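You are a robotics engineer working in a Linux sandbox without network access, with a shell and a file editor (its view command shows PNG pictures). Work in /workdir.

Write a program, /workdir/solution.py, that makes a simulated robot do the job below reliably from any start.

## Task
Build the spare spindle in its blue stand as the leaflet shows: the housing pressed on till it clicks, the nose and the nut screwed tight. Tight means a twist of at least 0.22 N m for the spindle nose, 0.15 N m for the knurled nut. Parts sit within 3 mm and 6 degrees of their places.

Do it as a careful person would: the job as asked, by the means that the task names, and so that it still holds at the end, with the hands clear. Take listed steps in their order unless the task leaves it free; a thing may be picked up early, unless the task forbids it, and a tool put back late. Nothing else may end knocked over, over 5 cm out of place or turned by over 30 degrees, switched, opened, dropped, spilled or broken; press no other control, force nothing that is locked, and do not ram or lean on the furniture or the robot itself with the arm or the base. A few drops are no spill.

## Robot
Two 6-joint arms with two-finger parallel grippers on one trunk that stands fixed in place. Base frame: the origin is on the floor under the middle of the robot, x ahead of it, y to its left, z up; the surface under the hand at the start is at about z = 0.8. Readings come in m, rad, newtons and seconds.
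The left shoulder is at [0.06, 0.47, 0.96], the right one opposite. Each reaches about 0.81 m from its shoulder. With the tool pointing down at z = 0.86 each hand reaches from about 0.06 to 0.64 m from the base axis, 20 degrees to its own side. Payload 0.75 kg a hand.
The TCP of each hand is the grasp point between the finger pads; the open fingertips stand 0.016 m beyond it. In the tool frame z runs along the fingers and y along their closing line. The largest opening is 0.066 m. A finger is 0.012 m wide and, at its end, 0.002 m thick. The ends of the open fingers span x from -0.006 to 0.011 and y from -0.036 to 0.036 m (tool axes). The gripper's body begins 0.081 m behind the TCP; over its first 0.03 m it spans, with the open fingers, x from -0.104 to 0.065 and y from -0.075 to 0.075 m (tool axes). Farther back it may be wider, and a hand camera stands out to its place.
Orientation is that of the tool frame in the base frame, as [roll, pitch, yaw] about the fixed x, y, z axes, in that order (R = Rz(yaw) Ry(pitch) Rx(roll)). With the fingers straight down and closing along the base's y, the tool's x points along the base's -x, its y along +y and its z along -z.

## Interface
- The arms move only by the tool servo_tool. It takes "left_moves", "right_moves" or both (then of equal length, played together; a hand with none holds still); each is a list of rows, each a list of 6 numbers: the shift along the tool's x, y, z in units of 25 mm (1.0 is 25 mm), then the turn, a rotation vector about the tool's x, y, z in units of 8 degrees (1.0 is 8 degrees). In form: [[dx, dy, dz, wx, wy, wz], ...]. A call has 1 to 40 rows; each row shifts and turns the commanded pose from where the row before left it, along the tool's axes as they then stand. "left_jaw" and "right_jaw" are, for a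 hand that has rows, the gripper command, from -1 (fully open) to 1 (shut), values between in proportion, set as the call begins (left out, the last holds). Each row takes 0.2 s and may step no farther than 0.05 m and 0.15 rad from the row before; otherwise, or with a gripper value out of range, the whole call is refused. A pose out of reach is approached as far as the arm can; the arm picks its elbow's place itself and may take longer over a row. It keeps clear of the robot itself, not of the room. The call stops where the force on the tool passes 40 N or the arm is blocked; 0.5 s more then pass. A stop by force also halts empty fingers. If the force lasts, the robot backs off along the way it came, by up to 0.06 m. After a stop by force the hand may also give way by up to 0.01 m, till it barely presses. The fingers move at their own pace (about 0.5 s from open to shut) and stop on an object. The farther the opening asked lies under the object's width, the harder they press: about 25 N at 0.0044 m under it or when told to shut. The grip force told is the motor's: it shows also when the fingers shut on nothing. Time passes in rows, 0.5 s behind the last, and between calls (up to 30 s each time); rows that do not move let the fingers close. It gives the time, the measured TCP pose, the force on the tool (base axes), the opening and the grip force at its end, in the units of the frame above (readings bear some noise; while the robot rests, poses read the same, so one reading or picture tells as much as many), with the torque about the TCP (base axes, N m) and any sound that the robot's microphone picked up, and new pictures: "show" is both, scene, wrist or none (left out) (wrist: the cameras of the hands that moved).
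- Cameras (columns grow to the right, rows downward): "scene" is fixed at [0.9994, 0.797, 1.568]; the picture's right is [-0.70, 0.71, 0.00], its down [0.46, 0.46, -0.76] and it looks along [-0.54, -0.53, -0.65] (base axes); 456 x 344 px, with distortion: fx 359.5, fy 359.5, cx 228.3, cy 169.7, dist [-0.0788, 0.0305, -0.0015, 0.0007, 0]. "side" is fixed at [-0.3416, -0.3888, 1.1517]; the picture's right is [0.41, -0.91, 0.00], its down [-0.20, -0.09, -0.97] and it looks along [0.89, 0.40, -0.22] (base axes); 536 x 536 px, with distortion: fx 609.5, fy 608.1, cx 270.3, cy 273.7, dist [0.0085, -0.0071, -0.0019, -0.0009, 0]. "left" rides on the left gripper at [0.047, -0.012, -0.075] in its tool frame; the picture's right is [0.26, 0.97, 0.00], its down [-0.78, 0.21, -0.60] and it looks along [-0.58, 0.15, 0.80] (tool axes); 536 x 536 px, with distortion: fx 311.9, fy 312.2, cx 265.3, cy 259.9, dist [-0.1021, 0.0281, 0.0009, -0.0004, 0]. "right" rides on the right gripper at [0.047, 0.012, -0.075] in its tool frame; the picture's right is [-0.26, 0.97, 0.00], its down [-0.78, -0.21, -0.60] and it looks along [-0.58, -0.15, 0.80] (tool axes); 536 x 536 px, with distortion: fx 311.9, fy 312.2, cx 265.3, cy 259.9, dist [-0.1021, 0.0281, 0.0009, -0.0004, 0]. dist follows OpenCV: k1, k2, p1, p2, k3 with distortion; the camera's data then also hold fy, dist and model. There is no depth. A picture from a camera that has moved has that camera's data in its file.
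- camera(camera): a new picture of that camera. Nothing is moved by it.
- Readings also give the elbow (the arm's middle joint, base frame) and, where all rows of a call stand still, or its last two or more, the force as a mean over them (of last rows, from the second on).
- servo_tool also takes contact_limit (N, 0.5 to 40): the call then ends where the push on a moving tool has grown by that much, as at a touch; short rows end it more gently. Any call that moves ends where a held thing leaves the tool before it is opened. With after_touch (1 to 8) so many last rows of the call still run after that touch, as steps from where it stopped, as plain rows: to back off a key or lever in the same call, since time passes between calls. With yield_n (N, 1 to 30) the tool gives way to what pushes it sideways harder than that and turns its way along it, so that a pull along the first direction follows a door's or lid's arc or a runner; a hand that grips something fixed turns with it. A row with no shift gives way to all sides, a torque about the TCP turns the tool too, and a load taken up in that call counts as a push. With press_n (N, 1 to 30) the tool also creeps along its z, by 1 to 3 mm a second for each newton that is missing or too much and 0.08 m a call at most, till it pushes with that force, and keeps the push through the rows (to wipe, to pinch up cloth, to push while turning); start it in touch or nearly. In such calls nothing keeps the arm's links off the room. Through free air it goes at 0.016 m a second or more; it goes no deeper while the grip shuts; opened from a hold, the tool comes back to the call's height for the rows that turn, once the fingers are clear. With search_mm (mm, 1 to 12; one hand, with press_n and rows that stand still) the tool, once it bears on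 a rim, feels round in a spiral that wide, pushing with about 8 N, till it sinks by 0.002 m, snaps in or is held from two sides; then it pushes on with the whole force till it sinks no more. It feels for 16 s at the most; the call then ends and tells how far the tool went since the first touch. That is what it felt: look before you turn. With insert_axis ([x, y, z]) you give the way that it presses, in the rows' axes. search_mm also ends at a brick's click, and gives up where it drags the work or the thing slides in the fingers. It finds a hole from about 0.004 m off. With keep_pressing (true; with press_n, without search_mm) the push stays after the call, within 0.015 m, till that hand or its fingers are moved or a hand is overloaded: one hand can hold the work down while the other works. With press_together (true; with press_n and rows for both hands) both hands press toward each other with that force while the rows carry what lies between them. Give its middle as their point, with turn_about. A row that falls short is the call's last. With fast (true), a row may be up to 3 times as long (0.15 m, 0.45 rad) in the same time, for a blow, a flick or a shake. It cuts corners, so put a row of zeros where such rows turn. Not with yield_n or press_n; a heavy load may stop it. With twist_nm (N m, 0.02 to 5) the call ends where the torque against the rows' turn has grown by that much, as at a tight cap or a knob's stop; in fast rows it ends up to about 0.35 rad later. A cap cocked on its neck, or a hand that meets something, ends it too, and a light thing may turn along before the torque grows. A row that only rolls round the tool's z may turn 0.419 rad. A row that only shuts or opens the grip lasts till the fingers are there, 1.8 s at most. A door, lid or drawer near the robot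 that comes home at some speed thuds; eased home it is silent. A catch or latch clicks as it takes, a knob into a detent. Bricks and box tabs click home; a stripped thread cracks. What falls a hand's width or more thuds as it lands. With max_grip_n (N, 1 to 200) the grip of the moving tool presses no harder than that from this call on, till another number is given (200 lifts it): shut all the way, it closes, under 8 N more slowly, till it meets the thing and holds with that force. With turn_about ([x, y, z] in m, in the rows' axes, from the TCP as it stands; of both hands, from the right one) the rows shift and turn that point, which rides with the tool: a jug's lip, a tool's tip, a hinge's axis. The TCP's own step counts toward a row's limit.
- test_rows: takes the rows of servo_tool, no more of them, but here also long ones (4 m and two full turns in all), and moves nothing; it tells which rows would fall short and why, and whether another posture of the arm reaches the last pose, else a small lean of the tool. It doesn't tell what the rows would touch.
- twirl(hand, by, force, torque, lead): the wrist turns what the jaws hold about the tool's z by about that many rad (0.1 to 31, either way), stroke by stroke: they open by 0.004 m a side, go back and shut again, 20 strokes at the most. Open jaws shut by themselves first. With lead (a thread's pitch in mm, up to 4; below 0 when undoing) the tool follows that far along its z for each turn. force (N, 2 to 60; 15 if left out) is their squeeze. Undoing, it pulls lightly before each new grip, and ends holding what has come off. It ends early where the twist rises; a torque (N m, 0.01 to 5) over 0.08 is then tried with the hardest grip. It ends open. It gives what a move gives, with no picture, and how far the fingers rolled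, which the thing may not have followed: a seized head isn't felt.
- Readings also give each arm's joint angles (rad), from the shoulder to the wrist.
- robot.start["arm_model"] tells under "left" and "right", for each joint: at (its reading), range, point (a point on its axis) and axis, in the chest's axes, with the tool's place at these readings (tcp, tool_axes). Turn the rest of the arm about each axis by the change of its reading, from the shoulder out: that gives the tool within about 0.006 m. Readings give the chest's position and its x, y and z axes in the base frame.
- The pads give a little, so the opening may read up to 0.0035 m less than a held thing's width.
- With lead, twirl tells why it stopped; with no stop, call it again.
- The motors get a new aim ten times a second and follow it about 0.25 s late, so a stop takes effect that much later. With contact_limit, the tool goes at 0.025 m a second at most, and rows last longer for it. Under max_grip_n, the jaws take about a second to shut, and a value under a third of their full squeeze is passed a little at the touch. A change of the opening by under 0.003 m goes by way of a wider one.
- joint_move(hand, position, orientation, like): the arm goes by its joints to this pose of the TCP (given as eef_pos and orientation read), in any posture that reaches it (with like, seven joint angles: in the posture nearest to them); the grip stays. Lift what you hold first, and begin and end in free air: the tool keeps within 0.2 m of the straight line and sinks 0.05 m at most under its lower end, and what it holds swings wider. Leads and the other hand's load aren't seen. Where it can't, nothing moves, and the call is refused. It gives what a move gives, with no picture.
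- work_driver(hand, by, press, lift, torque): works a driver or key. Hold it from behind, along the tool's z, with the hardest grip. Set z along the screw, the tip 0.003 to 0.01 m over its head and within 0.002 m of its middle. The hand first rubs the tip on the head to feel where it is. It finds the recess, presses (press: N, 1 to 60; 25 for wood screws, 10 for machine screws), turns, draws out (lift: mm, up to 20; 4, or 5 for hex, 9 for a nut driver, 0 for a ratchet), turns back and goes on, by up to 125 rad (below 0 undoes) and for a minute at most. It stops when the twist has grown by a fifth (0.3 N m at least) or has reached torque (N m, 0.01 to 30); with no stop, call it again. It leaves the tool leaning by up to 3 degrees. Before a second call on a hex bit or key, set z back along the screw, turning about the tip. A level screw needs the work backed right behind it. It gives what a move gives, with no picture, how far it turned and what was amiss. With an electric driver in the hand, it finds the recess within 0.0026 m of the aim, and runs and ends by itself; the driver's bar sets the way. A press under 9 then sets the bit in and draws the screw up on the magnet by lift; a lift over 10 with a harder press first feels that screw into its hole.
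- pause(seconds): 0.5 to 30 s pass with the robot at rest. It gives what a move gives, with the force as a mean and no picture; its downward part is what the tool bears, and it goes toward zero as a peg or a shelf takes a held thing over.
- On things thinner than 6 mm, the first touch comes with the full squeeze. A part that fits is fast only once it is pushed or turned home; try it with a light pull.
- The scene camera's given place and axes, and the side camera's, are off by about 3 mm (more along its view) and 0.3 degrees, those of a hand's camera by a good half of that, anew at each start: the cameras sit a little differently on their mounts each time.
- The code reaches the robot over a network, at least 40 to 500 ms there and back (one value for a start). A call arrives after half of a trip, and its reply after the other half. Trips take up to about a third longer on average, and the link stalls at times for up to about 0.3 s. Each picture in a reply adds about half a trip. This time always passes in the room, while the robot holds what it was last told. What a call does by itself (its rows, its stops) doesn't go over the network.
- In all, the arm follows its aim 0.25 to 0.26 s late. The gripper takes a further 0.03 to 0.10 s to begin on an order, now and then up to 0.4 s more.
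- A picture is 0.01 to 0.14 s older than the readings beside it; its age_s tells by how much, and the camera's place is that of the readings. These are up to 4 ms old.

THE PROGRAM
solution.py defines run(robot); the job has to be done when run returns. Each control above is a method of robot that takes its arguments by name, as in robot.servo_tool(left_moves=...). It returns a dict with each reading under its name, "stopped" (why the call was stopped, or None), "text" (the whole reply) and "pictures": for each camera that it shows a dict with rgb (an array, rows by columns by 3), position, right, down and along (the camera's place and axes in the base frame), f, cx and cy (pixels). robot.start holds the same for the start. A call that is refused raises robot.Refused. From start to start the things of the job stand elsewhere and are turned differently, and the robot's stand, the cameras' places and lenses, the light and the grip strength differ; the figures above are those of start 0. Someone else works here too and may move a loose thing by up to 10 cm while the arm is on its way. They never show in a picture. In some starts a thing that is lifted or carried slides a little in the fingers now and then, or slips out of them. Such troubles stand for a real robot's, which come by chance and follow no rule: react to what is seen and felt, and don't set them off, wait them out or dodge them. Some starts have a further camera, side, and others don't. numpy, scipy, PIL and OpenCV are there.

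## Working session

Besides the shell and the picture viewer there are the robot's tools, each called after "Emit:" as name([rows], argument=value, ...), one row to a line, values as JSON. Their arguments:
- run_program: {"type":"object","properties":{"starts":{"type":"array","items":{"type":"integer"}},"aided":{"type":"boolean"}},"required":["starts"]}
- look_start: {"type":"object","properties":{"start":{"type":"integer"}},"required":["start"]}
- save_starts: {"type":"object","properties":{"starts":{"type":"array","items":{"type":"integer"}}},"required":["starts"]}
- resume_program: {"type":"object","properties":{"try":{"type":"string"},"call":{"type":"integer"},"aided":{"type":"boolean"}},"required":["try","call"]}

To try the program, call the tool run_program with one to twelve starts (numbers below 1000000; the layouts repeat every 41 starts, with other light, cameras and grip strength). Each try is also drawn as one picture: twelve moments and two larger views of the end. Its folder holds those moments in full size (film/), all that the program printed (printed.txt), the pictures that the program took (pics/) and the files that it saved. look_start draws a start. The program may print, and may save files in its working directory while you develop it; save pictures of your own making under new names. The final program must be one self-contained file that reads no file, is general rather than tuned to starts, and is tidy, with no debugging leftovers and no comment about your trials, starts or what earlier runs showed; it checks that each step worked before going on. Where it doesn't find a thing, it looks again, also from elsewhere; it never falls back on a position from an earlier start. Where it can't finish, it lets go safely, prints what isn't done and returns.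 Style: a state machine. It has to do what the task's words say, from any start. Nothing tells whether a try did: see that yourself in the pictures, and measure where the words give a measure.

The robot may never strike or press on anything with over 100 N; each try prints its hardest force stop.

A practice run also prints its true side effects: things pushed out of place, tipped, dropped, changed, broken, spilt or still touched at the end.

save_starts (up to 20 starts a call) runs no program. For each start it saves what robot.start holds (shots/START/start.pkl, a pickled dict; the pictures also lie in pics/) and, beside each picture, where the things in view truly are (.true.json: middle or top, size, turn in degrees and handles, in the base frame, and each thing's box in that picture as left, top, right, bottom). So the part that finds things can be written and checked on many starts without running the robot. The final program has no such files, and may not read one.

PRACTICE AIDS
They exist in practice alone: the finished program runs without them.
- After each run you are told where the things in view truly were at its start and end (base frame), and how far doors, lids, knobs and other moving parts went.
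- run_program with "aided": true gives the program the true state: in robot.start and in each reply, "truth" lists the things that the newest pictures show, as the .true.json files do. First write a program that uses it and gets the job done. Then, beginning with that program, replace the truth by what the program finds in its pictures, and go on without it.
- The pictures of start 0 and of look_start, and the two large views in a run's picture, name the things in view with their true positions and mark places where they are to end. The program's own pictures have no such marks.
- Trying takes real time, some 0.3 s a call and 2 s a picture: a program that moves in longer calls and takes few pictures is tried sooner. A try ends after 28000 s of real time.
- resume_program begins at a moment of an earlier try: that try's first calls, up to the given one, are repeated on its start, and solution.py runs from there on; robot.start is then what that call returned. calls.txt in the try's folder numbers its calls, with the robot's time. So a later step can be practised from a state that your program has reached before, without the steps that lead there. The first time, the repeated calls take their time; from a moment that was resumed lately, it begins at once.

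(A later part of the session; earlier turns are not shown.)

Emit:
run_program(starts=[54,58,75,79,45,59,69,65,51,76,72,61])

```text
start 54: the program ran to its end; ended at 100 s after 31 calls; force stops 0; side effects: none; picture: runs/039_start54/film.png
truly, at the start (base frame, m): rear cover middle [0.372, 0.006, 0.823], turned -42.0 degrees; small bearing middle [0.314, -0.127, 0.813], turned -21.0 degrees; rotor middle [0.525, 0.065, 0.89], turned -90.0 degrees; cooling fan middle [0.451, 0.07, 0.815], turned -58.0 degrees; large bearing middle [0.327, -0.206, 0.816], turned 95.0 degrees; dust ring middle [0.524, -0.307, 0.814], turned -51.0 degrees; brass collet middle [0.524, -0.183, 0.819], turned -42.0 degrees; long trimming burr middle [0.535, -0.38, 0.835], turned -90.0 degrees; motor housing middle [0.473, -0.006, 0.847], turned -19.0 degrees; spindle nose middle [0.454, -0.272, 0.828], turned 72.0 degrees; knurled nut middle [0.504, -0.467, 0.812], turned -52.0 degrees; spindle build stand middle [0.445, -0.16, 0.826], turned -90.0 degrees; spindle kit board middle [0.45, -0.16, 0.82], turned -90.0 degrees; toggle clamp lever middle [0.679, -0.247, 0.917], turned to -0.0 degrees (shut 0.0, open 62.0); spindle leaflet middle [0.45, 0.398, 0.933], turned -85.0 degrees; black router burr middle [0.74, 0.031, 0.85], turned 0.0 degrees
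truly, at the end (base frame, m): rear cover middle [0.372, 0.006, 0.823], turned -42.0 degrees; small bearing middle [0.314, -0.127, 0.813], turned -21.0 degrees; rotor middle [0.525, 0.065, 0.89], turned -90.0 degrees; cooling fan middle [0.451, 0.07, 0.815], turned -58.0 degrees; large bearing middle [0.327, -0.206, 0.816], turned 95.0 degrees; dust ring middle [0.524, -0.307, 0.814], turned -51.0 degrees; brass collet middle [0.524, -0.183, 0.819], turned -42.0 degrees; long trimming burr middle [0.535, -0.38, 0.835], turned -90.0 degrees; motor housing middle [0.473, -0.006, 0.847], turned -19.0 degrees; spindle nose middle [0.454, -0.272, 0.828], turned 72.0 degrees; knurled nut middle [0.504, -0.467, 0.812], turned -52.0 degrees; spindle leaflet middle [0.45, 0.398, 0.933], turned -85.0 degrees; spindle build stand middle [0.445, -0.16, 0.826], turned -90.0 degrees; spindle kit board middle [0.45, -0.16, 0.82], turned -90.0 degrees
truly, parts that move: toggle clamp lever turns from 0 (shut) to 62 (open) degrees: -0 at the start, -0 to -0 on the way, -0 at the end; toggle clamp arm turns from -1 (shut) to 100 (open) degrees: 0 at the start, 0 to 0 on the way, 0 at the end

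start 58: the program ran to its end; ended at 101 s after 36 calls; force stops 1, the hardest at 40 N; side effects: none; picture: runs/039_start58/film.png
truly, at the start (base frame, m): rear cover middle [0.43, 0.207, 0.823], turned 162.0 degrees; small bearing middle [0.554, 0.152, 0.816], turned -47.0 degrees; rotor middle [0.625, 0.265, 0.89], turned -90.0 degrees; cooling fan middle [0.51, 0.242, 0.815], turned -74.0 degrees; large bearing middle [0.511, -0.188, 0.816], turned 75.0 degrees; dust ring middle [0.415, -0.114, 0.812], turned 24.0 degrees; brass collet middle [0.49, -0.255, 0.809], turned -31.0 degrees; long trimming burr middle [0.635, -0.18, 0.835], turned -90.0 degrees; motor housing middle [0.401, -0.033, 0.843], turned 86.0 degrees; spindle nose middle [0.61, -0.085, 0.828], turned -90.0 degrees; knurled nut middle [0.398, 0.097, 0.811], turned -150.0 degrees; spindle build stand middle [0.545, 0.04, 0.826], turned -90.0 degrees; spindle kit board middle [0.55, 0.04, 0.82], turned -90.0 degrees
truly, at the end (base frame, m): rear cover middle [0.43, 0.207, 0.823], turned 162.0 degrees; small bearing middle [0.554, 0.152, 0.816], turned -47.0 degrees; rotor middle [0.625, 0.265, 0.89], turned -90.0 degrees; cooling fan middle [0.51, 0.242, 0.815], turned -74.0 degrees; large bearing middle [0.511, -0.188, 0.816], turned 75.0 degrees; dust ring middle [0.415, -0.114, 0.812], turned 24.0 degrees; brass collet middle [0.49, -0.255, 0.809], turned -31.0 degrees; long trimming burr middle [0.635, -0.18, 0.835], turned -90.0 degrees; motor housing middle [0.401, -0.033, 0.843], turned 86.0 degrees; spindle nose middle [0.61, -0.085, 0.828], turned -90.0 degrees; knurled nut middle [0.398, 0.097, 0.811], turned -150.0 degrees
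truly, parts that move: toggle clamp lever turns from 0 (shut) to 62 (open) degrees: -0 at the start, -0 to -0 on the way, -0 at the end

start 75: the program ran to its end; ended at 93 s after 31 calls; force stops 0; side effects: none; picture: runs/039_start75/film.png
truly, at the start (base frame, m): rear cover middle [0.272, 0.246, 0.823], turned -81.0 degrees; small bearing middle [0.249, 0.107, 0.806], turned -42.0 degrees; rotor middle [0.475, 0.215, 0.89], turned -90.0 degrees; cooling fan middle [0.283, -0.028, 0.815], turned 143.0 degrees; large bearing middle [0.312, 0.081, 0.816], turned 47.0 degrees; dust ring middle [0.256, -0.14, 0.804], turned -58.0 degrees; brass collet middle [0.435, -0.3, 0.806], turned -130.0 degrees; long trimming burr middle [0.485, -0.23, 0.835], turned -90.0 degrees; motor housing middle [0.427, 0.143, 0.847], turned 89.0 degrees; spindle nose middle [0.283, -0.318, 0.818], turned -63.0 degrees; knurled nut middle [0.471, -0.306, 0.812], turned -6.0 degrees; spindle build stand middle [0.395, -0.01, 0.826], turned -90.0 degrees; spindle kit board middle [0.4, -0.01, 0.82], turned -90.0 degrees; toggle clamp lever middle [0.629, -0.097, 0.917], turned to -0.0 degrees (shut 0.0, open 62.0); spindle leaflet middle [0.425, 0.5, 0.933], turned -90.0 degrees; black router burr middle [0.69, 0.181, 0.85], turned 0.0 degrees
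truly, at the end (base frame, m): rear cover middle [0.272, 0.246, 0.823], turned -81.0 degrees; small bearing middle [0.249, 0.107, 0.806], turned -42.0 degrees; rotor middle [0.475, 0.215, 0.89], turned -90.0 degrees; cooling fan middle [0.283, -0.028, 0.815], turned 143.0 degrees; large bearing middle [0.312, 0.081, 0.816], turned 47.0 degrees; dust ring middle [0.256, -0.14, 0.804], turned -58.0 degrees; brass collet middle [0.435, -0.3, 0.806], turned -130.0 degrees; long trimming burr middle [0.485, -0.23, 0.835], turned -90.0 degrees; motor housing middle [0.427, 0.143, 0.847], turned 89.0 degrees; spindle nose middle [0.283, -0.318, 0.818], turned -63.0 degrees; knurled nut middle [0.471, -0.306, 0.812], turned -6.0 degrees; spindle leaflet middle [0.425, 0.5, 0.933], turned -90.0 degrees; spindle build stand middle [0.395, -0.01, 0.826], turned -90.0 degrees
truly, parts that move: toggle clamp lever turns from 0 (shut) to 62 (open) degrees: -0 at the start, -0 to -0 on the way, -0 at the end; toggle clamp arm turns from -1 (shut) to 100 (open) degrees: 0 at the start, 0 to 0 on the way, 0 at the end

start 79: the program ran to its end; ended at 112 s after 35 calls; force stops 0; side effects: none; picture: runs/039_start79/film.png
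truly, at the start (base frame, m): rear cover middle [0.276, 0.187, 0.819], turned -95.0 degrees; small bearing middle [0.264, -0.159, 0.813], turned 0.0 degrees; rotor middle [0.475, 0.115, 0.89], turned -90.0 degrees; cooling fan middle [0.253, 0.02, 0.81], turned 123.0 degrees; large bearing middle [0.282, -0.29, 0.816], turned -41.0 degrees; dust ring middle [0.354, -0.345, 0.814], turned 169.0 degrees; brass collet middle [0.244, -0.213, 0.809], turned 40.0 degrees; long trimming burr middle [0.485, -0.33, 0.835], turned -90.0 degrees; motor housing middle [0.437, -0.007, 0.847], turned -149.0 degrees; spindle nose middle [0.431, -0.274, 0.828], turned -139.0 degrees; knurled nut middle [0.377, -0.406, 0.811], turned 147.0 degrees; spindle build stand middle [0.395, -0.11, 0.826], turned -90.0 degrees; spindle kit board middle [0.4, -0.11, 0.82], turned -90.0 degrees; spindle leaflet middle [0.425, 0.4, 0.933], turned -90.0 degrees; black router burr middle [0.69, 0.081, 0.85], turned 0.0 degrees; collet nut middle [0.69, 0.108, 0.85], turned 0.0 degrees
truly, at the end (base frame, m): rear cover middle [0.276, 0.187, 0.819], turned -95.0 degrees; small bearing middle [0.264, -0.159, 0.813], turned 0.0 degrees; rotor middle [0.475, 0.115, 0.89], turned -90.0 degrees; cooling fan middle [0.253, 0.02, 0.81], turned 123.0 degrees; large bearing middle [0.282, -0.29, 0.816], turned -41.0 degrees; dust ring middle [0.354, -0.345, 0.814], turned 169.0 degrees; brass collet middle [0.244, -0.213, 0.809], turned 40.0 degrees; long trimming burr middle [0.485, -0.33, 0.835], turned -90.0 degrees; motor housing middle [0.437, -0.007, 0.847], turned -149.0 degrees; spindle nose middle [0.431, -0.274, 0.828], turned -139.0 degrees; spindle leaflet middle [0.425, 0.4, 0.933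], turned -90.0 degrees; spindle build stand middle [0.395, -0.11, 0.826], turned -90.0 degrees; spindle kit board middle [0.4, -0.11, 0.82], turned -90.0 degrees
truly, parts that move: toggle clamp lever turns from 0 (shut) to 62 (open) degrees: -0 at the start, -0 to -0 on the way, -0 at the end

start 45: the program ran to its end; ended at 87 s after 31 calls; force stops 0; side effects: none; picture: runs/039_start45/film.png
truly, at the start (base frame, m): rear cover middle [0.277, 0.139, 0.823], turned -131.0 degrees; small bearing middle [0.257, -0.118, 0.813], turned -89.0 degrees; rotor middle [0.475, 0.115, 0.89], turned -90.0 degrees; cooling fan middle [0.323, 0.027, 0.815], turned -81.0 degrees; large bearing middle [0.386, -0.42, 0.806], turned -132.0 degrees; dust ring middle [0.357, -0.193, 0.814], turned 98.0 degrees; brass collet middle [0.452, -0.397, 0.809], turned 12.0 degrees; long trimming burr middle [0.485, -0.33, 0.835], turned -90.0 degrees; motor housing middle [0.411, 0.009, 0.847], turned -26.0 degrees; spindle nose middle [0.259, -0.379, 0.824], turned -151.0 degrees; knurled nut middle [0.244, -0.311, 0.811], turned 18.0 degrees; spindle build stand middle [0.395, -0.11, 0.826], turned -90.0 degrees; spindle kit board middle [0.4, -0.11, 0.82], turned -90.0 degrees; toggle clamp lever middle [0.629, -0.197, 0.917], turned to -0.0 degrees (shut 0.0, open 62.0); black router burr middle [0.69, 0.081, 0.85], turned 0.0 degrees
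truly, at the end (base frame, m): rear cover middle [0.277, 0.139, 0.823], turned -131.0 degrees; small bearing middle [0.257, -0.118, 0.813], turned -89.0 degrees; rotor middle [0.475, 0.115, 0.89], turned -90.0 degrees; cooling fan middle [0.323, 0.027, 0.815], turned -81.0 degrees; large bearing middle [0.386, -0.42, 0.806], turned -132.0 degrees; dust ring middle [0.357, -0.193, 0.814], turned 98.0 degrees; brass collet middle [0.452, -0.397, 0.809], turned 12.0 degrees; long trimming burr middle [0.485, -0.33, 0.835], turned -90.0 degrees; motor housing middle [0.411, 0.009, 0.847], turned -26.0 degrees; spindle nose middle [0.259, -0.379, 0.824], turned -151.0 degrees; knurled nut middle [0.244, -0.311, 0.811], turned 18.0 degrees; spindle leaflet middle [0.395, 0.427, 0.933], turned -88.0 degrees; spindle build stand middle [0.395, -0.11, 0.826], turned -90.0 degrees; spindle kit board middle [0.4, -0.11, 0.82], turned -90.0 degrees
truly, parts that move: toggle clamp lever turns from 0 (shut) to 62 (open) degrees: -0 at the start, -0 to -0 on the way, -0 at the end

start 59: the program ran to its end; ended at 86 s after 31 calls; force stops 0; side effects: none; picture: runs/039_start59/film.png
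truly, at the start (base frame, m): rear cover middle [0.306, 0.016, 0.82], turned 99.0 degrees; small bearing middle [0.307, 0.193, 0.813], turned -94.0 degrees; rotor middle [0.525, 0.165, 0.89], turned -90.0 degrees; cooling fan middle [0.338, -0.107, 0.815], turned -50.0 degrees; large bearing middle [0.445, -0.193, 0.816], turned 19.0 degrees; dust ring middle [0.377, -0.336, 0.814], turned 107.0 degrees; brass collet middle [0.36, -0.188, 0.819], turned -25.0 degrees; long trimming burr middle [0.535, -0.28, 0.835], turned -90.0 degrees; motor housing middle [0.484, 0.044, 0.847], turned 73.0 degrees; spindle nose middle [0.529, -0.212, 0.828], turned 104.0 degrees; knurled nut middle [0.429, -0.316, 0.821], turned 115.0 degrees; spindle build stand middle [0.445, -0.06, 0.826], turned -90.0 degrees; spindle kit board middle [0.45, -0.06, 0.82], turned -90.0 degrees; toggle clamp lever middle [0.679, -0.147, 0.917], turned to -0.0 degrees (shut 0.0, open 62.0); spindle leaflet middle [0.415, 0.451, 0.933], turned -91.0 degrees; black router burr middle [0.74, 0.131, 0.85], turned 0.0 degrees
truly, at the end (base frame, m): rear cover middle [0.306, 0.016, 0.82], turned 99.0 degrees; small bearing middle [0.307, 0.193, 0.813], turned -94.0 degrees; rotor middle [0.525, 0.165, 0.89], turned -90.0 degrees; cooling fan middle [0.338, -0.107, 0.815], turned -50.0 degrees; large bearing middle [0.445, -0.193, 0.816], turned 19.0 degrees; dust ring middle [0.377, -0.336, 0.814], turned 107.0 degrees; brass collet middle [0.36, -0.188, 0.819], turned -25.0 degrees; long trimming burr middle [0.535, -0.28, 0.835], turned -90.0 degrees; motor housing middle [0.484, 0.044, 0.847], turned 73.0 degrees; spindle nose middle [0.529, -0.212, 0.828], turned 104.0 degrees; knurled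 nut middle [0.429, -0.316, 0.821], turned 115.0 degrees; spindle leaflet middle [0.415, 0.451, 0.933], turned -91.0 degrees; spindle build stand middle [0.445, -0.06, 0.826], turned -90.0 degrees
truly, parts that move: toggle clamp lever turns from 0 (shut) to 62 (open) degrees: -0 at the start, -0 to -0 on the way, -0 at the end

start 69: the program ran to its end; ended at 104 s after 39 calls; force stops 0; side effects: none; picture: runs/039_start69/film.png
truly, at the start (base frame, m): rear cover middle [0.305, 0.126, 0.823], turned 77.0 degrees; small bearing middle [0.377, -0.129, 0.816], turned 90.0 degrees; rotor middle [0.475, 0.215, 0.89], turned -90.0 degrees; cooling fan middle [0.297, 0.25, 0.815], turned 116.0 degrees; large bearing middle [0.265, -0.075, 0.814], turned 69.0 degrees; dust ring middle [0.477, -0.175, 0.814], turned 149.0 degrees; brass collet middle [0.412, -0.139, 0.819], turned 18.0 degrees; long trimming burr middle [0.485, -0.23, 0.835], turned -90.0 degrees; motor housing middle [0.441, 0.12, 0.847], turned 151.0 degrees; spindle nose middle [0.286, -0.285, 0.826], turned -124.0 degrees; knurled nut middle [0.467, -0.306, 0.812], turned -1.0 degrees; spindle build stand middle [0.395, -0.01, 0.826], turned -90.0 degrees; spindle kit board middle [0.4, -0.01, 0.82], turned -90.0 degrees; toggle clamp lever middle [0.629, -0.097, 0.917], turned to -0.0 degrees (shut 0.0, open 62.0); spindle leaflet middle [0.41, 0.517, 0.933], turned -90.0 degrees; black router burr middle [0.69, 0.181, 0.85], turned 0.0 degrees
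truly, at the end (base frame, m): rear cover middle [0.305, 0.126, 0.823], turned 77.0 degrees; small bearing middle [0.377, -0.129, 0.816], turned 90.0 degrees; rotor middle [0.475, 0.215, 0.89], turned -90.0 degrees; cooling fan middle [0.297, 0.25, 0.815], turned 116.0 degrees; large bearing middle [0.265, -0.075, 0.814], turned 69.0 degrees; dust ring middle [0.477, -0.175, 0.814], turned 149.0 degrees; brass collet middle [0.412, -0.139, 0.819], turned 18.0 degrees; long trimming burr middle [0.485, -0.23, 0.835], turned -90.0 degrees; motor housing middle [0.441, 0.12, 0.847], turned 151.0 degrees; spindle nose middle [0.286, -0.285, 0.826], turned -124.0 degrees; knurled nut middle [0.467, -0.306, 0.812], turned -1.0 degrees; spindle leaflet middle [0.41, 0.517, 0.933], turned -90.0 degrees; spindle build stand middle [0.395, -0.01, 0.826], turned -90.0 degrees; spindle kit board middle [0.4, -0.01, 0.82], turned -90.0 degrees
truly, parts that move: toggle clamp lever turns from 0 (shut) to 62 (open) degrees: -0 at the start, -0 to -0 on the way, -0 at the end

start 65: the program ran to its end; ended at 92 s after 31 calls; force stops 0; side effects: none; picture: runs/039_start65/film.png
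truly, at the start (base frame, m): rear cover middle [0.372, 0.145, 0.823], turned -35.0 degrees; small bearing middle [0.364, 0.24, 0.813], turned -79.0 degrees; rotor middle [0.575, 0.265, 0.89], turned -90.0 degrees; cooling fan middle [0.536, 0.156, 0.815], turned -16.0 degrees; large bearing middle [0.514, -0.134, 0.816], turned 39.0 degrees; dust ring middle [0.354, -0.132, 0.804], turned 146.0 degrees; brass collet middle [0.42, -0.246, 0.809], turned -30.0 degrees; long trimming burr middle [0.585, -0.18, 0.835], turned -90.0 degrees; motor housing middle [0.39, 0.057, 0.847], turned -179.0 degrees; spindle nose middle [0.524, -0.264, 0.823], turned 106.0 degrees; knurled nut middle [0.523, -0.083, 0.821], turned -102.0 degrees; spindle build stand middle [0.495, 0.04, 0.826], turned -90.0 degrees; spindle kit board middle [0.5, 0.04, 0.82], turned -90.0 degrees
truly, at the end (base frame, m): rear cover middle [0.372, 0.145, 0.823], turned -35.0 degrees; small bearing middle [0.364, 0.24, 0.813], turned -79.0 degrees; rotor middle [0.575, 0.265, 0.89], turned -90.0 degrees; cooling fan middle [0.536, 0.156, 0.815], turned -16.0 degrees; large bearing middle [0.514, -0.134, 0.816], turned 39.0 degrees; dust ring middle [0.354, -0.132, 0.804], turned 146.0 degrees; brass collet middle [0.42, -0.246, 0.809], turned -30.0 degrees; long trimming burr middle [0.585, -0.18, 0.835], turned -90.0 degrees; motor housing middle [0.39, 0.057, 0.847], turned -179.0 degrees; spindle nose middle [0.524, -0.264, 0.823], turned 106.0 degrees; knurled nut middle [0.523, -0.083, 0.821], turned -102.0 degrees
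truly, parts that move: toggle clamp lever turns from 0 (shut) to 62 (open) degrees: -0 at the start, -0 to -0 on the way, -0 at the end; toggle clamp arm turns from -1 (shut) to 100 (open) degrees: 0 at the start, 0 to 0 on the way, 0 at the end

start 51: the program ran to its end; ended at 106 s after 35 calls; force stops 0; side effects: none; picture: runs/039_start51/film.png
truly, at the start (base frame, m): rear cover middle [0.286, 0.184, 0.823], turned 167.0 degrees; small bearing middle [0.323, -0.098, 0.816], turned 61.0 degrees; rotor middle [0.475, 0.215, 0.89], turned -90.0 degrees; cooling fan middle [0.292, 0.28, 0.812], turned -78.0 degrees; large bearing middle [0.392, -0.176, 0.816], turned -75.0 degrees; dust ring middle [0.288, -0.245, 0.814], turned -23.0 degrees; brass collet middle [0.314, -0.353, 0.806], turned -19.0 degrees; long trimming burr middle [0.485, -0.23, 0.835], turned -90.0 degrees; motor housing middle [0.397, 0.151, 0.847], turned 101.0 degrees; spindle nose middle [0.403, -0.317, 0.823], turned 141.0 degrees; knurled nut middle [0.28, -0.05, 0.821], turned 30.0 degrees; spindle build stand middle [0.395, -0.01, 0.826], turned -90.0 degrees; spindle kit board middle [0.4, -0.01, 0.82], turned -90.0 degrees; toggle clamp lever middle [0.629, -0.097, 0.917], turned to -0.0 degrees (shut 0.0, open 62.0); carbon offcut middle [0.715, -0.279, 0.911], turned -90.0 degrees; toggle clamp arm middle [0.768, -0.097, 0.916], turned to 0.0 degrees (shut -1.0, open 100.0)
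truly, at the end (base frame, m): rear cover middle [0.286, 0.184, 0.823], turned 167.0 degrees; small bearing middle [0.323, -0.098, 0.816], turned 61.0 degrees; rotor middle [0.475, 0.215, 0.89], turned -90.0 degrees; cooling fan middle [0.292, 0.28, 0.812], turned -78.0 degrees; large bearing middle [0.392, -0.176, 0.816], turned -75.0 degrees; dust ring middle [0.288, -0.245, 0.814], turned -23.0 degrees; brass collet middle [0.314, -0.353, 0.806], turned -19.0 degrees; long trimming burr middle [0.485, -0.23, 0.835], turned -90.0 degrees; motor housing middle [0.397, 0.151, 0.847], turned 101.0 degrees; spindle nose middle [0.403, -0.317, 0.823], turned 141.0 degrees; knurled nut middle [0.28, -0.05, 0.821], turned 30.0 degrees; spindle leaflet middle [0.406, 0.533, 0.933], turned -91.0 degrees; spindle build stand middle [0.395, -0.01, 0.826], turned -90.0 degrees
truly, parts that move: toggle clamp lever turns from 0 (shut) to 62 (open) degrees: -0 at the start, -0 to -0 on the way, -0 at the end; toggle clamp arm turns from -1 (shut) to 100 (open) degrees: 0 at the start, 0 to 0 on the way, 0 at the end

start 76: the program ran to its end; ended at 105 s after 35 calls; force stops 0; side effects: none; picture: runs/039_start76/film.png
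truly, at the start (base frame, m): rear cover middle [0.281, -0.017, 0.823], turned -83.0 degrees; small bearing middle [0.262, 0.175, 0.812], turned 145.0 degrees; rotor middle [0.475, 0.215, 0.89], turned -90.0 degrees; cooling fan middle [0.408, 0.189, 0.815], turned 30.0 degrees; large bearing middle [0.264, 0.074, 0.814], turned 94.0 degrees; dust ring middle [0.381, -0.095, 0.814], turned -86.0 degrees; brass collet middle [0.359, -0.187, 0.819], turned -13.0 degrees; long trimming burr middle [0.485, -0.23, 0.835], turned -90.0 degrees; motor housing middle [0.411, 0.094, 0.847], turned -101.0 degrees; spindle nose middle [0.259, -0.269, 0.825], turned -89.0 degrees; knurled nut middle [0.462, -0.116, 0.821], turned -97.0 degrees; spindle build stand middle [0.395, -0.01, 0.826], turned -90.0 degrees; spindle kit board middle [0.4, -0.01, 0.82], turned -90.0 degrees; toggle clamp lever middle [0.629, -0.097, 0.917], turned to -0.0 degrees (shut 0.0, open 62.0); spindle leaflet middle [0.381, 0.54, 0.933], turned -94.0 degrees
truly, at the end (base frame, m): rear cover middle [0.281, -0.017, 0.823], turned -83.0 degrees; small bearing middle [0.262, 0.175, 0.812], turned 145.0 degrees; rotor middle [0.475, 0.215, 0.89], turned -90.0 degrees; cooling fan middle [0.408, 0.189, 0.815], turned 30.0 degrees; large bearing middle [0.264, 0.074, 0.814], turned 94.0 degrees; dust ring middle [0.381, -0.095, 0.814], turned -86.0 degrees; brass collet middle [0.359, -0.187, 0.819], turned -13.0 degrees; long trimming burr middle [0.485, -0.23, 0.835], turned -90.0 degrees; motor housing middle [0.411, 0.094, 0.847], turned -101.0 degrees; spindle nose middle [0.259, -0.269, 0.825], turned -89.0 degrees; knurled nut middle [0.462, -0.116, 0.821], turned -97.0 degrees; spindle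 leaflet middle [0.381, 0.54, 0.933], turned -94.0 degrees; spindle build stand middle [0.395, -0.01, 0.826], turned -90.0 degrees; spindle kit board middle [0.4, -0.01, 0.82], turned -90.0 degrees
truly, parts that move: toggle clamp lever turns from 0 (shut) to 62 (open) degrees: -0 at the start, -0 to -0 on the way, -0 at the end

start 72: the program ran to its end; ended at 97 s after 35 calls; force stops 0; side effects: none; picture: runs/039_start72/film.png
truly, at the start (base frame, m): rear cover middle [0.561, -0.211, 0.823], turned 164.0 degrees; small bearing middle [0.415, 0.076, 0.816], turned 95.0 degrees; rotor middle [0.575, 0.165, 0.89], turned -90.0 degrees; cooling fan middle [0.392, 0.202, 0.815], turned 66.0 degrees; large bearing middle [0.458, 0.124, 0.816], turned 88.0 degrees; dust ring middle [0.371, -0.209, 0.814], turned -10.0 degrees; brass collet middle [0.338, -0.094, 0.809], turned -45.0 degrees; long trimming burr middle [0.585, -0.28, 0.835], turned -90.0 degrees; motor housing middle [0.555, 0.065, 0.847], turned -90.0 degrees; spindle nose middle [0.354, -0.032, 0.824], turned 83.0 degrees; knurled nut middle [0.463, -0.366, 0.812], turned 177.0 degrees; spindle build stand middle [0.495, -0.06, 0.826], turned -90.0 degrees; spindle kit board middle [0.5, -0.06, 0.82], turned -90.0 degrees; spindle leaflet middle [0.482, 0.453, 0.933], turned -89.0 degrees; toggle clamp lever middle [0.729, -0.147, 0.917], turned to -0.0 degrees (shut 0.0, open 62.0)
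truly, at the end (base frame, m): rear cover middle [0.561, -0.211, 0.823], turned 164.0 degrees; small bearing middle [0.415, 0.076, 0.816], turned 95.0 degrees; rotor middle [0.575, 0.165, 0.89], turned -90.0 degrees; cooling fan middle [0.392, 0.202, 0.815], turned 66.0 degrees; large bearing middle [0.458, 0.124, 0.816], turned 88.0 degrees; dust ring middle [0.371, -0.209, 0.814], turned -10.0 degrees; brass collet middle [0.338, -0.094, 0.809], turned -45.0 degrees; long trimming burr middle [0.585, -0.28, 0.835], turned -90.0 degrees; motor housing middle [0.555, 0.065, 0.847], turned -90.0 degrees; spindle nose middle [0.354, -0.032, 0.824], turned 83.0 degrees; knurled nut middle [0.463, -0.366, 0.812], turned 177.0 degrees; spindle leaflet middle [0.482, 0.453, 0.933], turned -89.0 degrees
truly, parts that move: toggle clamp lever turns from 0 (shut) to 62 (open) degrees: -0 at the start, -0 to -0 on the way, -0 at the end

start 61: the program ran to its end; ended at 88 s after 31 calls; force stops 0; side effects: none; picture: runs/039_start61/film.png
truly, at the start (base frame, m): rear cover middle [0.387, 0.07, 0.823], turned -84.0 degrees; small bearing middle [0.44, 0.307, 0.816], turned -4.0 degrees; rotor middle [0.575, 0.315, 0.89], turned -90.0 degrees; cooling fan middle [0.384, 0.367, 0.815], turned -135.0 degrees; large bearing middle [0.463, -0.188, 0.816], turned 33.0 degrees; dust ring middle [0.402, -0.037, 0.814], turned 21.0 degrees; brass collet middle [0.453, -0.071, 0.819], turned 44.0 degrees; long trimming burr middle [0.585, -0.13, 0.835], turned -90.0 degrees; motor housing middle [0.515, 0.25, 0.847], turned -172.0 degrees; spindle nose middle [0.572, -0.05, 0.828], turned 14.0 degrees; knurled nut middle [0.355, -0.168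, 0.815], turned 41.0 degrees; spindle build stand middle [0.495, 0.09, 0.826], turned -90.0 degrees; spindle kit board middle [0.5, 0.09, 0.82], turned -90.0 degrees
truly, at the end (base frame, m): rear cover middle [0.387, 0.07, 0.823], turned -84.0 degrees; small bearing middle [0.44, 0.307, 0.816], turned -4.0 degrees; rotor middle [0.575, 0.315, 0.89], turned -90.0 degrees; cooling fan middle [0.384, 0.367, 0.815], turned -135.0 degrees; large bearing middle [0.463, -0.188, 0.816], turned 33.0 degrees; dust ring middle [0.402, -0.037, 0.814], turned 21.0 degrees; brass collet middle [0.453, -0.071, 0.819], turned 44.0 degrees; long trimming burr middle [0.585, -0.13, 0.835], turned -90.0 degrees; motor housing middle [0.515, 0.25, 0.847], turned -172.0 degrees; spindle nose middle [0.572, -0.05, 0.828], turned 14.0 degrees; knurled nut middle [0.355, -0.168, 0.815], turned 41.0 degrees
truly, parts that move: toggle clamp lever turns from 0 (shut) to 62 (open) degrees: -0 at the start, -0 to -0 on the way, -0 at the end
```

```bash
cd /workdir; for d in runs/039_*; do echo $d; sed 's/np.float64//g; s/\[(.*)\]//; s/  */ /g' $d/notes.txt | awk '{printf "%s ;", $0} END{print ""}' | sed 's/\[[0-9]*\] //g' | cut -c1-900; done
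```

```text
runs/039_start45
board [-5. 10. 0.] 2.9995223968764906 ;left -20 90 0.71 [-10. 8. -3. 11. -71. -89.] 14.2 ;left -50 240 0.69 [-1. -0. 0. -1. -2. 3.] 19.1 ;left 20 190 0.73 [-0. -0. 0. -0. -1. -0.] 22.4 ;left -80 70 0.76 [ 0. -0. 0. 2. 3. 3.] 26.9 ;right -20 90 0.75 [ -4. 11. 1. 5. -5. -48.] 37.7 ;right -50 240 0.63 [ 0. 1. -1. -4. 0. 0.] 42.5 ;right 20 190 0.77 [ 1. -1. 0. 1. 2. 1.] 46.8 ;right -80 70 0.77 [-0. -0. -0. 1. 1. -1.] 50.0 ;small bearing 0.72 [ 1. -0. 0. 3. 4. -1.] ;small bearing 0.68 [-0. 0. 1. -3. 3. 1.] ;brass collet 0.76 [ 1. 1. -0. -3. 1. -0.] ;brass collet 0.68 [ 1. 1. -1. -9. 5. 1.] ;spindle nose 0.71 [ 1. -0. -0. 2. 2. 0.] ;spindle nose 0.59 [ 1. -0. 1. 3. 3. 1.] ;
runs/039_start51
board [ 15. -10. 0.] 3.446546673237333 ;left -20 90 0.71 [ 14. -11. 0. -0. -5. 20.] 11.6 ;left -50 240 0.73 [ 1. 0. -1. 0. -0. 1.] 16.9 ;left 20 190 0.77 [-0. 0. -0. -1. -2. 0.] 20.2 ;left -80 70 0.79 [ 0. -1. -0. 2. -1. 1.] 24.3 ;cooling fan 0.65 [ 2. -0. -1. -2. 2. 2.] ;cooling fan 0.65 [ 1. 0. 0. 1. 3. -1.] ;right -20 90 0.72 [ 15. -14. 1. 2. 25. 4.] 48.3 ;right -50 240 0.69 [-0. 0. 1. 2. 2. 0.] 53.8 ;right 20 190 0.72 [ 1. -0. 0. 3. 2. 0.] 58.6 ;right -80 70 0.72 [-0. 0. 0. -1. -0. -1.] 62.5 ;small bearing 0.69 [ 0. 0. 0. -1. -1. -3.] ;small bearing 0.68 [ 0. -0. -0. 1. -0. 1.] ;brass collet 0.67 [ 1. 1. -0. 0. 4. -3.] ;brass collet 0.74 [-0. 0. 0. 0. -0. -1.] ;spindle nose 0.72 [0. 0. 0. 0. 1. 0.] ;spindle nose 0.74 [ 1. 0. -0. -3. 1. 2.] ;
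runs/039_start54
board [15. 0. 0.] 3.1789856080275554 ;left -20 90 0.74 [ 8. -3. -0. -29. -26. -1.] 16.6 ;left -50 240 0.75 [ 0. 0. -0. 0. -1. 2.] 22.5 ;left 20 190 0.71 [ 0. 0. -0. -1. -0. -1.] 26.0 ;left -80 70 0.74 [ 0. -0. -0. 2. -0. 3.] 31.2 ;right -20 90 0.73 [14. -3. 0. 15. 23. -3.] 45.5 ;right -50 240 0.68 [-1. 1. -1. 2. 2. 3.] 50.5 ;right 20 190 0.76 [ 1. -1. 0. 2. -0. 0.] 54.9 ;right -80 70 0.75 [-0. -1. -0. -0. -0. 0.] 58.4 ;small bearing 0.68 [ 0. -1. -0. 2. 1. -1.] ;small bearing 0.68 [ 1. 2. -1. -3. -0. -7.] ;brass collet 0.58 [-0. -0. -2. 2. 4. -0.] ;brass collet 0.64 [-0. -0. -0. -2. 1. 6.] ;knurled nut 0.77 [ 0. 1. 0. -2. 0. -2.] ;knurled nut 0.65 [-1. 1. 0. -4. 1. 4.] ;
runs/039_start58
board [ -5. -20. 0.] 1.0989262779743707 ;left -20 90 0.52 [ -6. -6. -12. 17. -32. -17.] 7.5 ;left -50 240 0.56 [-3. -0. 2. 1. 5. -7.] 12.9 ;left 20 190 0.58 [ 3. -6. 4. 13. 19. -7.] 16.2 ;left -80 70 0.61 [ 4. -2. 1. 6. 10. -7.] 19.7 ;small bearing 0.65 [ 0. -4. 4. 13. 6. -1.] ;small bearing 0.52 [ 1. -3. 0. 3. -1. -3.] ;right -20 90 0.69 [ -9. -13. 1. 54. -3. -91.] 49.4 ;right -50 240 0.68 [ 2. -0. 1. 1. -1. -1.] 54.3 ;right 20 190 0.68 [ 1. -1. -0. 4. 0. 0.] 58.4 ;right -80 70 0.67 [-0. -0. -0. -0. -0. -1.] 62.3 ;dust ring 0.67 [ 1. -1. -1. -1. -2. 3.] ;dust ring 0.57 [-1. -0. -0. -4. 2. 0.] ;brass collet 0.74 [-0. 1. 0. 0. 2. -3.] ;brass collet 0.7 [ 0. -1. 0. 1. 1. 1.] ;motor housing 0.64 [ 1. 1. -1. -1. -0. -1.] ;motor housing 0.64 [ 2. 1. -0. -0. 1. -2.] ;
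runs/039_start59
board [15. 0. 0.] 2.7476551957561153 ;left -20 90 0.67 [16. 3. 1. 29. -1. -2.] 13.5 ;left -50 240 0.66 [ 1. 0. -1. 1. -1. 0.] 19.4 ;left 20 190 0.7 [-0. 0. -0. -2. -2. -1.] 24.0 ;left -80 70 0.71 [ 0. -1. -0. 4. 2. 2.] 27.2 ;rear cover 0.65 [ 2. -0. -1. 0. 3. -3.] ;rear cover 0.64 [ 1. -1. 0. 4. 3. 0.] ;small bearing 0.61 [ 2. 1. 0. -4. 0. -1.] ;small bearing 0.69 [ 1. 0. 1. -0. 2. -2.] ;right -20 90 0.72 [ 18. -5. 4. 17. 57. -33.] 59.0 ;right -50 240 0.72 [-0. 0. -1. -2. 1. 4.] 63.8 ;right 20 190 0.75 [-0. -1. -1. -2. -2. 1.] 68.2 ;right -80 70 0.72 [-0. 0. -0. 1. -2. -1.] 71.7 ;brass collet 0.71 [-0. 1. -0. 1. 1. -0.] ;brass collet 0.67 [ 1. -1. 0. 1. 2. 4.] ;
runs/039_start61
board [ 5. 10. 0.] 2.325312779254884 ;left -20 90 0.69 [ 3. 8. -2. 40. -34. -38.] 11.6 ;left -50 240 0.71 [ 1. -0. 1. -1. -2. 1.] 16.3 ;left 20 190 0.71 [ 1. 1. 0. -3. -2. 0.] 19.6 ;left -80 70 0.73 [ 0. -0. -1. 3. -1. 2.] 23.4 ;small bearing 0.62 [ 1. -0. -0. 6. -0. 1.] ;small bearing 0.59 [ 1. -0. 0. 3. 2. -0.] ;right -20 90 0.68 [ 7. 6. 1. -21. 12. 10.] 46.6 ;right -50 240 0.7 [-1. 0. -0. -1. 1. -3.] 53.2 ;right 20 190 0.72 [ 1. 0. -0. -0. 0. 3.] 56.6 ;right -80 70 0.69 [-1. 0. 0. -1. -0. -2.] 60.6 ;brass collet 0.69 [-0. 1. -0. -1. -0. -1.] ;brass collet 0.67 [ 0. 0. 0. 2. 1. -0.] ;knurled nut 0.68 [ 1. 0. -1. 1. 0. -1.] ;knurled nut 0.67 [ 2. -0. 1. 2. 3. 1.] ;
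runs/039_start65
board [35. 0. 0.] 2.9547134312336993 ;left -20 90 0.26 [ 2. 25. -7. -40. 98. -78.] 13.0 ;left -50 240 0.68 [ 36. 5. -1. 45. 15. -59.] 18.1 ;left 20 190 0.71 [ 1. 0. -0. 0. 2. 1.] 22.5 ;left -80 70 0.68 [ 0. -0. -0. 1. 2. 1.] 26.2 ;small bearing 0.72 [ 3. 1. -1. -0. 2. -5.] ;small bearing 0.56 [ 1. 0. 2. 10. 7. -2.] ;right -20 90 0.3 [ -11. 24. 8. -27. 145. -120.] 49.7 ;right -50 240 0.37 [ 35. -23. 20. 124. 53. -39.] 55.0 ;right 20 190 0.37 [-1. -1. -3. 22. -4. 9.] 59.5 ;right -80 70 0.27 [ 6. 0. 6. -1. -7. 7.] 64.3 ;brass collet 0.31 [-5. 7. -3. -1. -1. -1.] ;brass collet 0.51 [-1. 8. 3. 9. 5. 18.] ;spindle nose 0.41 [-2. -1. -0. -7. 0. -0.] ;spindle nose 0.46 [ 1. 3. -7. -1. 7. -5.] ;
runs/039_start69
board [ -5. -30. 0.] 3.238357139748933 ;left -20 90 0.72 [ 0. -29. -2. 49. -26. 41.] 11.7 ;left -50 240 0.73 [ 2. -0. -2. 2. 2. 0.] 17.6 ;left 20 190 0.74 [-0. -0. -0. -2. -2. 0.] 20.9 ;left -80 70 0.75 [-0. -1. -0. 4. 0. 2.] 24.7 ;right -20 90 0.53 [ -5. 6. -0. 3. 12. -55.] 34.3 ;right -50 240 0.36 [0. 0. 0. 2. 1. 1.] 39.0 ;right 20 190 0.46 [1. 4. 0. 6. 1. 2.] 43.3 ;right -80 70 0.46 [ 0. -3. 0. 1. -1. -1.] 46.7 ;small bearing 0.56 [-0. -2. -1. -2. -1. -3.] ;small bearing 0.41 [-0. 0. -1. 2. 3. 1.] ;large bearing 0.56 [ -1. -2. -0. -21. -12. -10.] ;large bearing 0.5 [ 2. -2. 1. 5. 3. -2.] ;brass collet 0.6 [-0. -2. -2. 4. -1. 3.] ;brass collet 0.37 [-0. 0. -0. 0. 2. 1.] ;spindle nose 0.45 [-0. -0. 0. 1. -2. 2.] ;spindle nose 0.28 [-1. -0. -0. -1. -0. -0.] ;knurled nut 0.32 [-1. 0. -0. 0. 2. 1.] ;knurled nut 0.31 [-2. -2. 1. 0. 2. 3.] ;
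runs/039_start72
board [-5. 0. 0.] 2.1274211155943945 ;left -20 90 0.69 [-10. -3. 1. 9. -53. -35.] 13.9 ;left -50 240 0.71 [ 0. 1. -1. 2. -1. -2.] 19.8 ;left 20 190 0.68 [-0. 0. -0. 1. -1. -2.] 23.4 ;left -80 70 0.74 [-0. -1. -0. 1. -0. 2.] 27.2 ;small bearing 0.69 [ 1. -1. -1. 2. -1. -0.] ;small bearing 0.58 [ 1. -1. -0. 1. 4. -1.] ;right -20 90 0.71 [ -8. 7. -1. -7. -38. -44.] 48.2 ;right -50 240 0.65 [ 2. 1. 1. -2. -3. -0.] 53.1 ;right 20 190 0.74 [ 1. -1. 0. 6. -1. 1.] 57.1 ;right -80 70 0.7 [-0. -0. -0. -3. -2. -0.] 60.6 ;brass collet 0.57 [ 2. 3. -2. -9. -2. -2.] ;brass collet 0.64 [ 1. -2. 1. 3. 7. 6.] ;spindle nose 0.61 [-2. -1. -1. 2. -0. -3.] ;spindle nose 0.63 [ 1. -0. -0. 0. 1. 4.] ;knurled nut 0.72 [0. 0. 0. 0. 0. 0.] ;knurled nut 0.75 [-0. 1. 1. -2. 2. 5.] ;
runs/039_start75
board [ 15. -10. 0.] 3.040708345874026 ;left -20 90 0.72 [ 15. -8. 2. 16. -2. -31.] 11.9 ;left -50 240 0.7 [-0. -0. -1. 0. -1. 2.] 17.7 ;left 20 190 0.75 [ 0. 0. -1. -0. -2. -3.] 25.1 ;left -80 70 0.76 [ 0. -1. -0. 2. 1. 2.] 28.9 ;small bearing 0.76 [ 2. -1. -1. -2. 2. -4.] ;small bearing 0.64 [-2. 0. 1. 0. 4. -2.] ;right -20 90 0.74 [ 13. -10. 4. 50. 45. -48.] 50.9 ;right -50 240 0.74 [-1. 0. -0. -0. -0. -1.] 56.2 ;right 20 190 0.76 [-0. 0. -0. -3. 4. 3.] 61.1 ;right -80 70 0.73 [-0. 0. -1. 2. -1. -2.] 65.3 ;brass collet 0.79 [ 1. 0. -0. -0. 1. -1.] ;brass collet 0.75 [ 1. 1. -0. -5. 3. 0.] ;knurled nut 0.74 [ 0. 0. 0. -1. -0. -0.] ;knurled nut 0.64 [ 0. 1. -0. -3. -2. -0.] ;
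runs/039_start76
board [15. 10. 0.] 3.2181081727909073 ;left -20 90 0.68 [ 14. 14. 1. 14. -13. -70.] 11.7 ;left -50 240 0.71 [-1. -0. -1. -2. -1. 1.] 16.9 ;left 20 190 0.73 [-0. -0. -0. -1. -2. 1.] 24.5 ;left -80 70 0.74 [-0. -0. -0. 0. 2. 1.] 28.3 ;small bearing 0.66 [ 1. 0. -0. -0. -0. -3.] ;small bearing 0.6 [ 2. 0. 1. 1. 7. -1.] ;large bearing 0.66 [ 0. -0. -1. 0. -0. -2.] ;large bearing 0.63 [ 1. -1. -0. 2. 1. 0.] ;right -20 90 0.71 [ 14. 10. -0. 14. 22. -53.] 62.8 ;right -50 240 0.67 [ 0. 1. 1. 1. -1. -4.] 68.7 ;right 20 190 0.77 [ 1. 0. -0. 1. 2. 0.] 72.5 ;right -80 70 0.69 [-1. 0. 0. 0. -1. -1.] 76.6 ;brass collet 0.75 [-0. 1. 0. -0. 0. -2.] ;brass collet 0.68 [ 0. -0. -0. -4. -1. 2.] ;spindle nose 0.67 [ 2. 0. -1. 1. 2. -1.] ;spindle nose 0.61 [ 1. 0. 1. 1. 1. -1.] ;
runs/039_start79
board [5. 0. 0.] 3.34509630709144 ;left -20 90 0.75 [ 5. 3. 2. -11. 27. 4.] 14.4 ;left -50 240 0.76 [-1. -0. -1. -1. -1. 1.] 20.7 ;left 20 190 0.73 [-0. -0. -1. -1. -3. 2.] 25.4 ;left -80 70 0.78 [ 0. -1. -0. 2. -1. 4.] 32.1 ;rear cover 0.63 [ 1. -0. -0. 0. 1. 1.] ;rear cover 0.72 [ 2. 0. 0. -1. 1. -1.] ;cooling fan 0.67 [ 1. 0. -1. -1. -2. -2.] ;cooling fan 0.65 [ 1. -0. 1. 4. 4. -3.] ;right -20 90 0.73 [ 12. -0. -1. -41. -9. -75.] 68.7 ;right -50 240 0.7 [ 3. 1. -1. -5. -1. 3.] 73.9 ;right 20 190 0.79 [ 1. -1. 0. 3. 2. 2.] 78.8 ;right -80 70 0.74 [-1. -1. -1. -0. 1. -2.] 82.7 ;small bearing 0.69 [ 0. 1. -0. -5. -1. 1.] ;small bearing 0.69 [ 1. -2. 1. -0. 7. 5.] ;brass collet 0.72 [ 1. -0. 0. 3. 4. 1.] ;brass collet 0.7 [ 2. 1. 1. -0. 2. -0.] ;
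```

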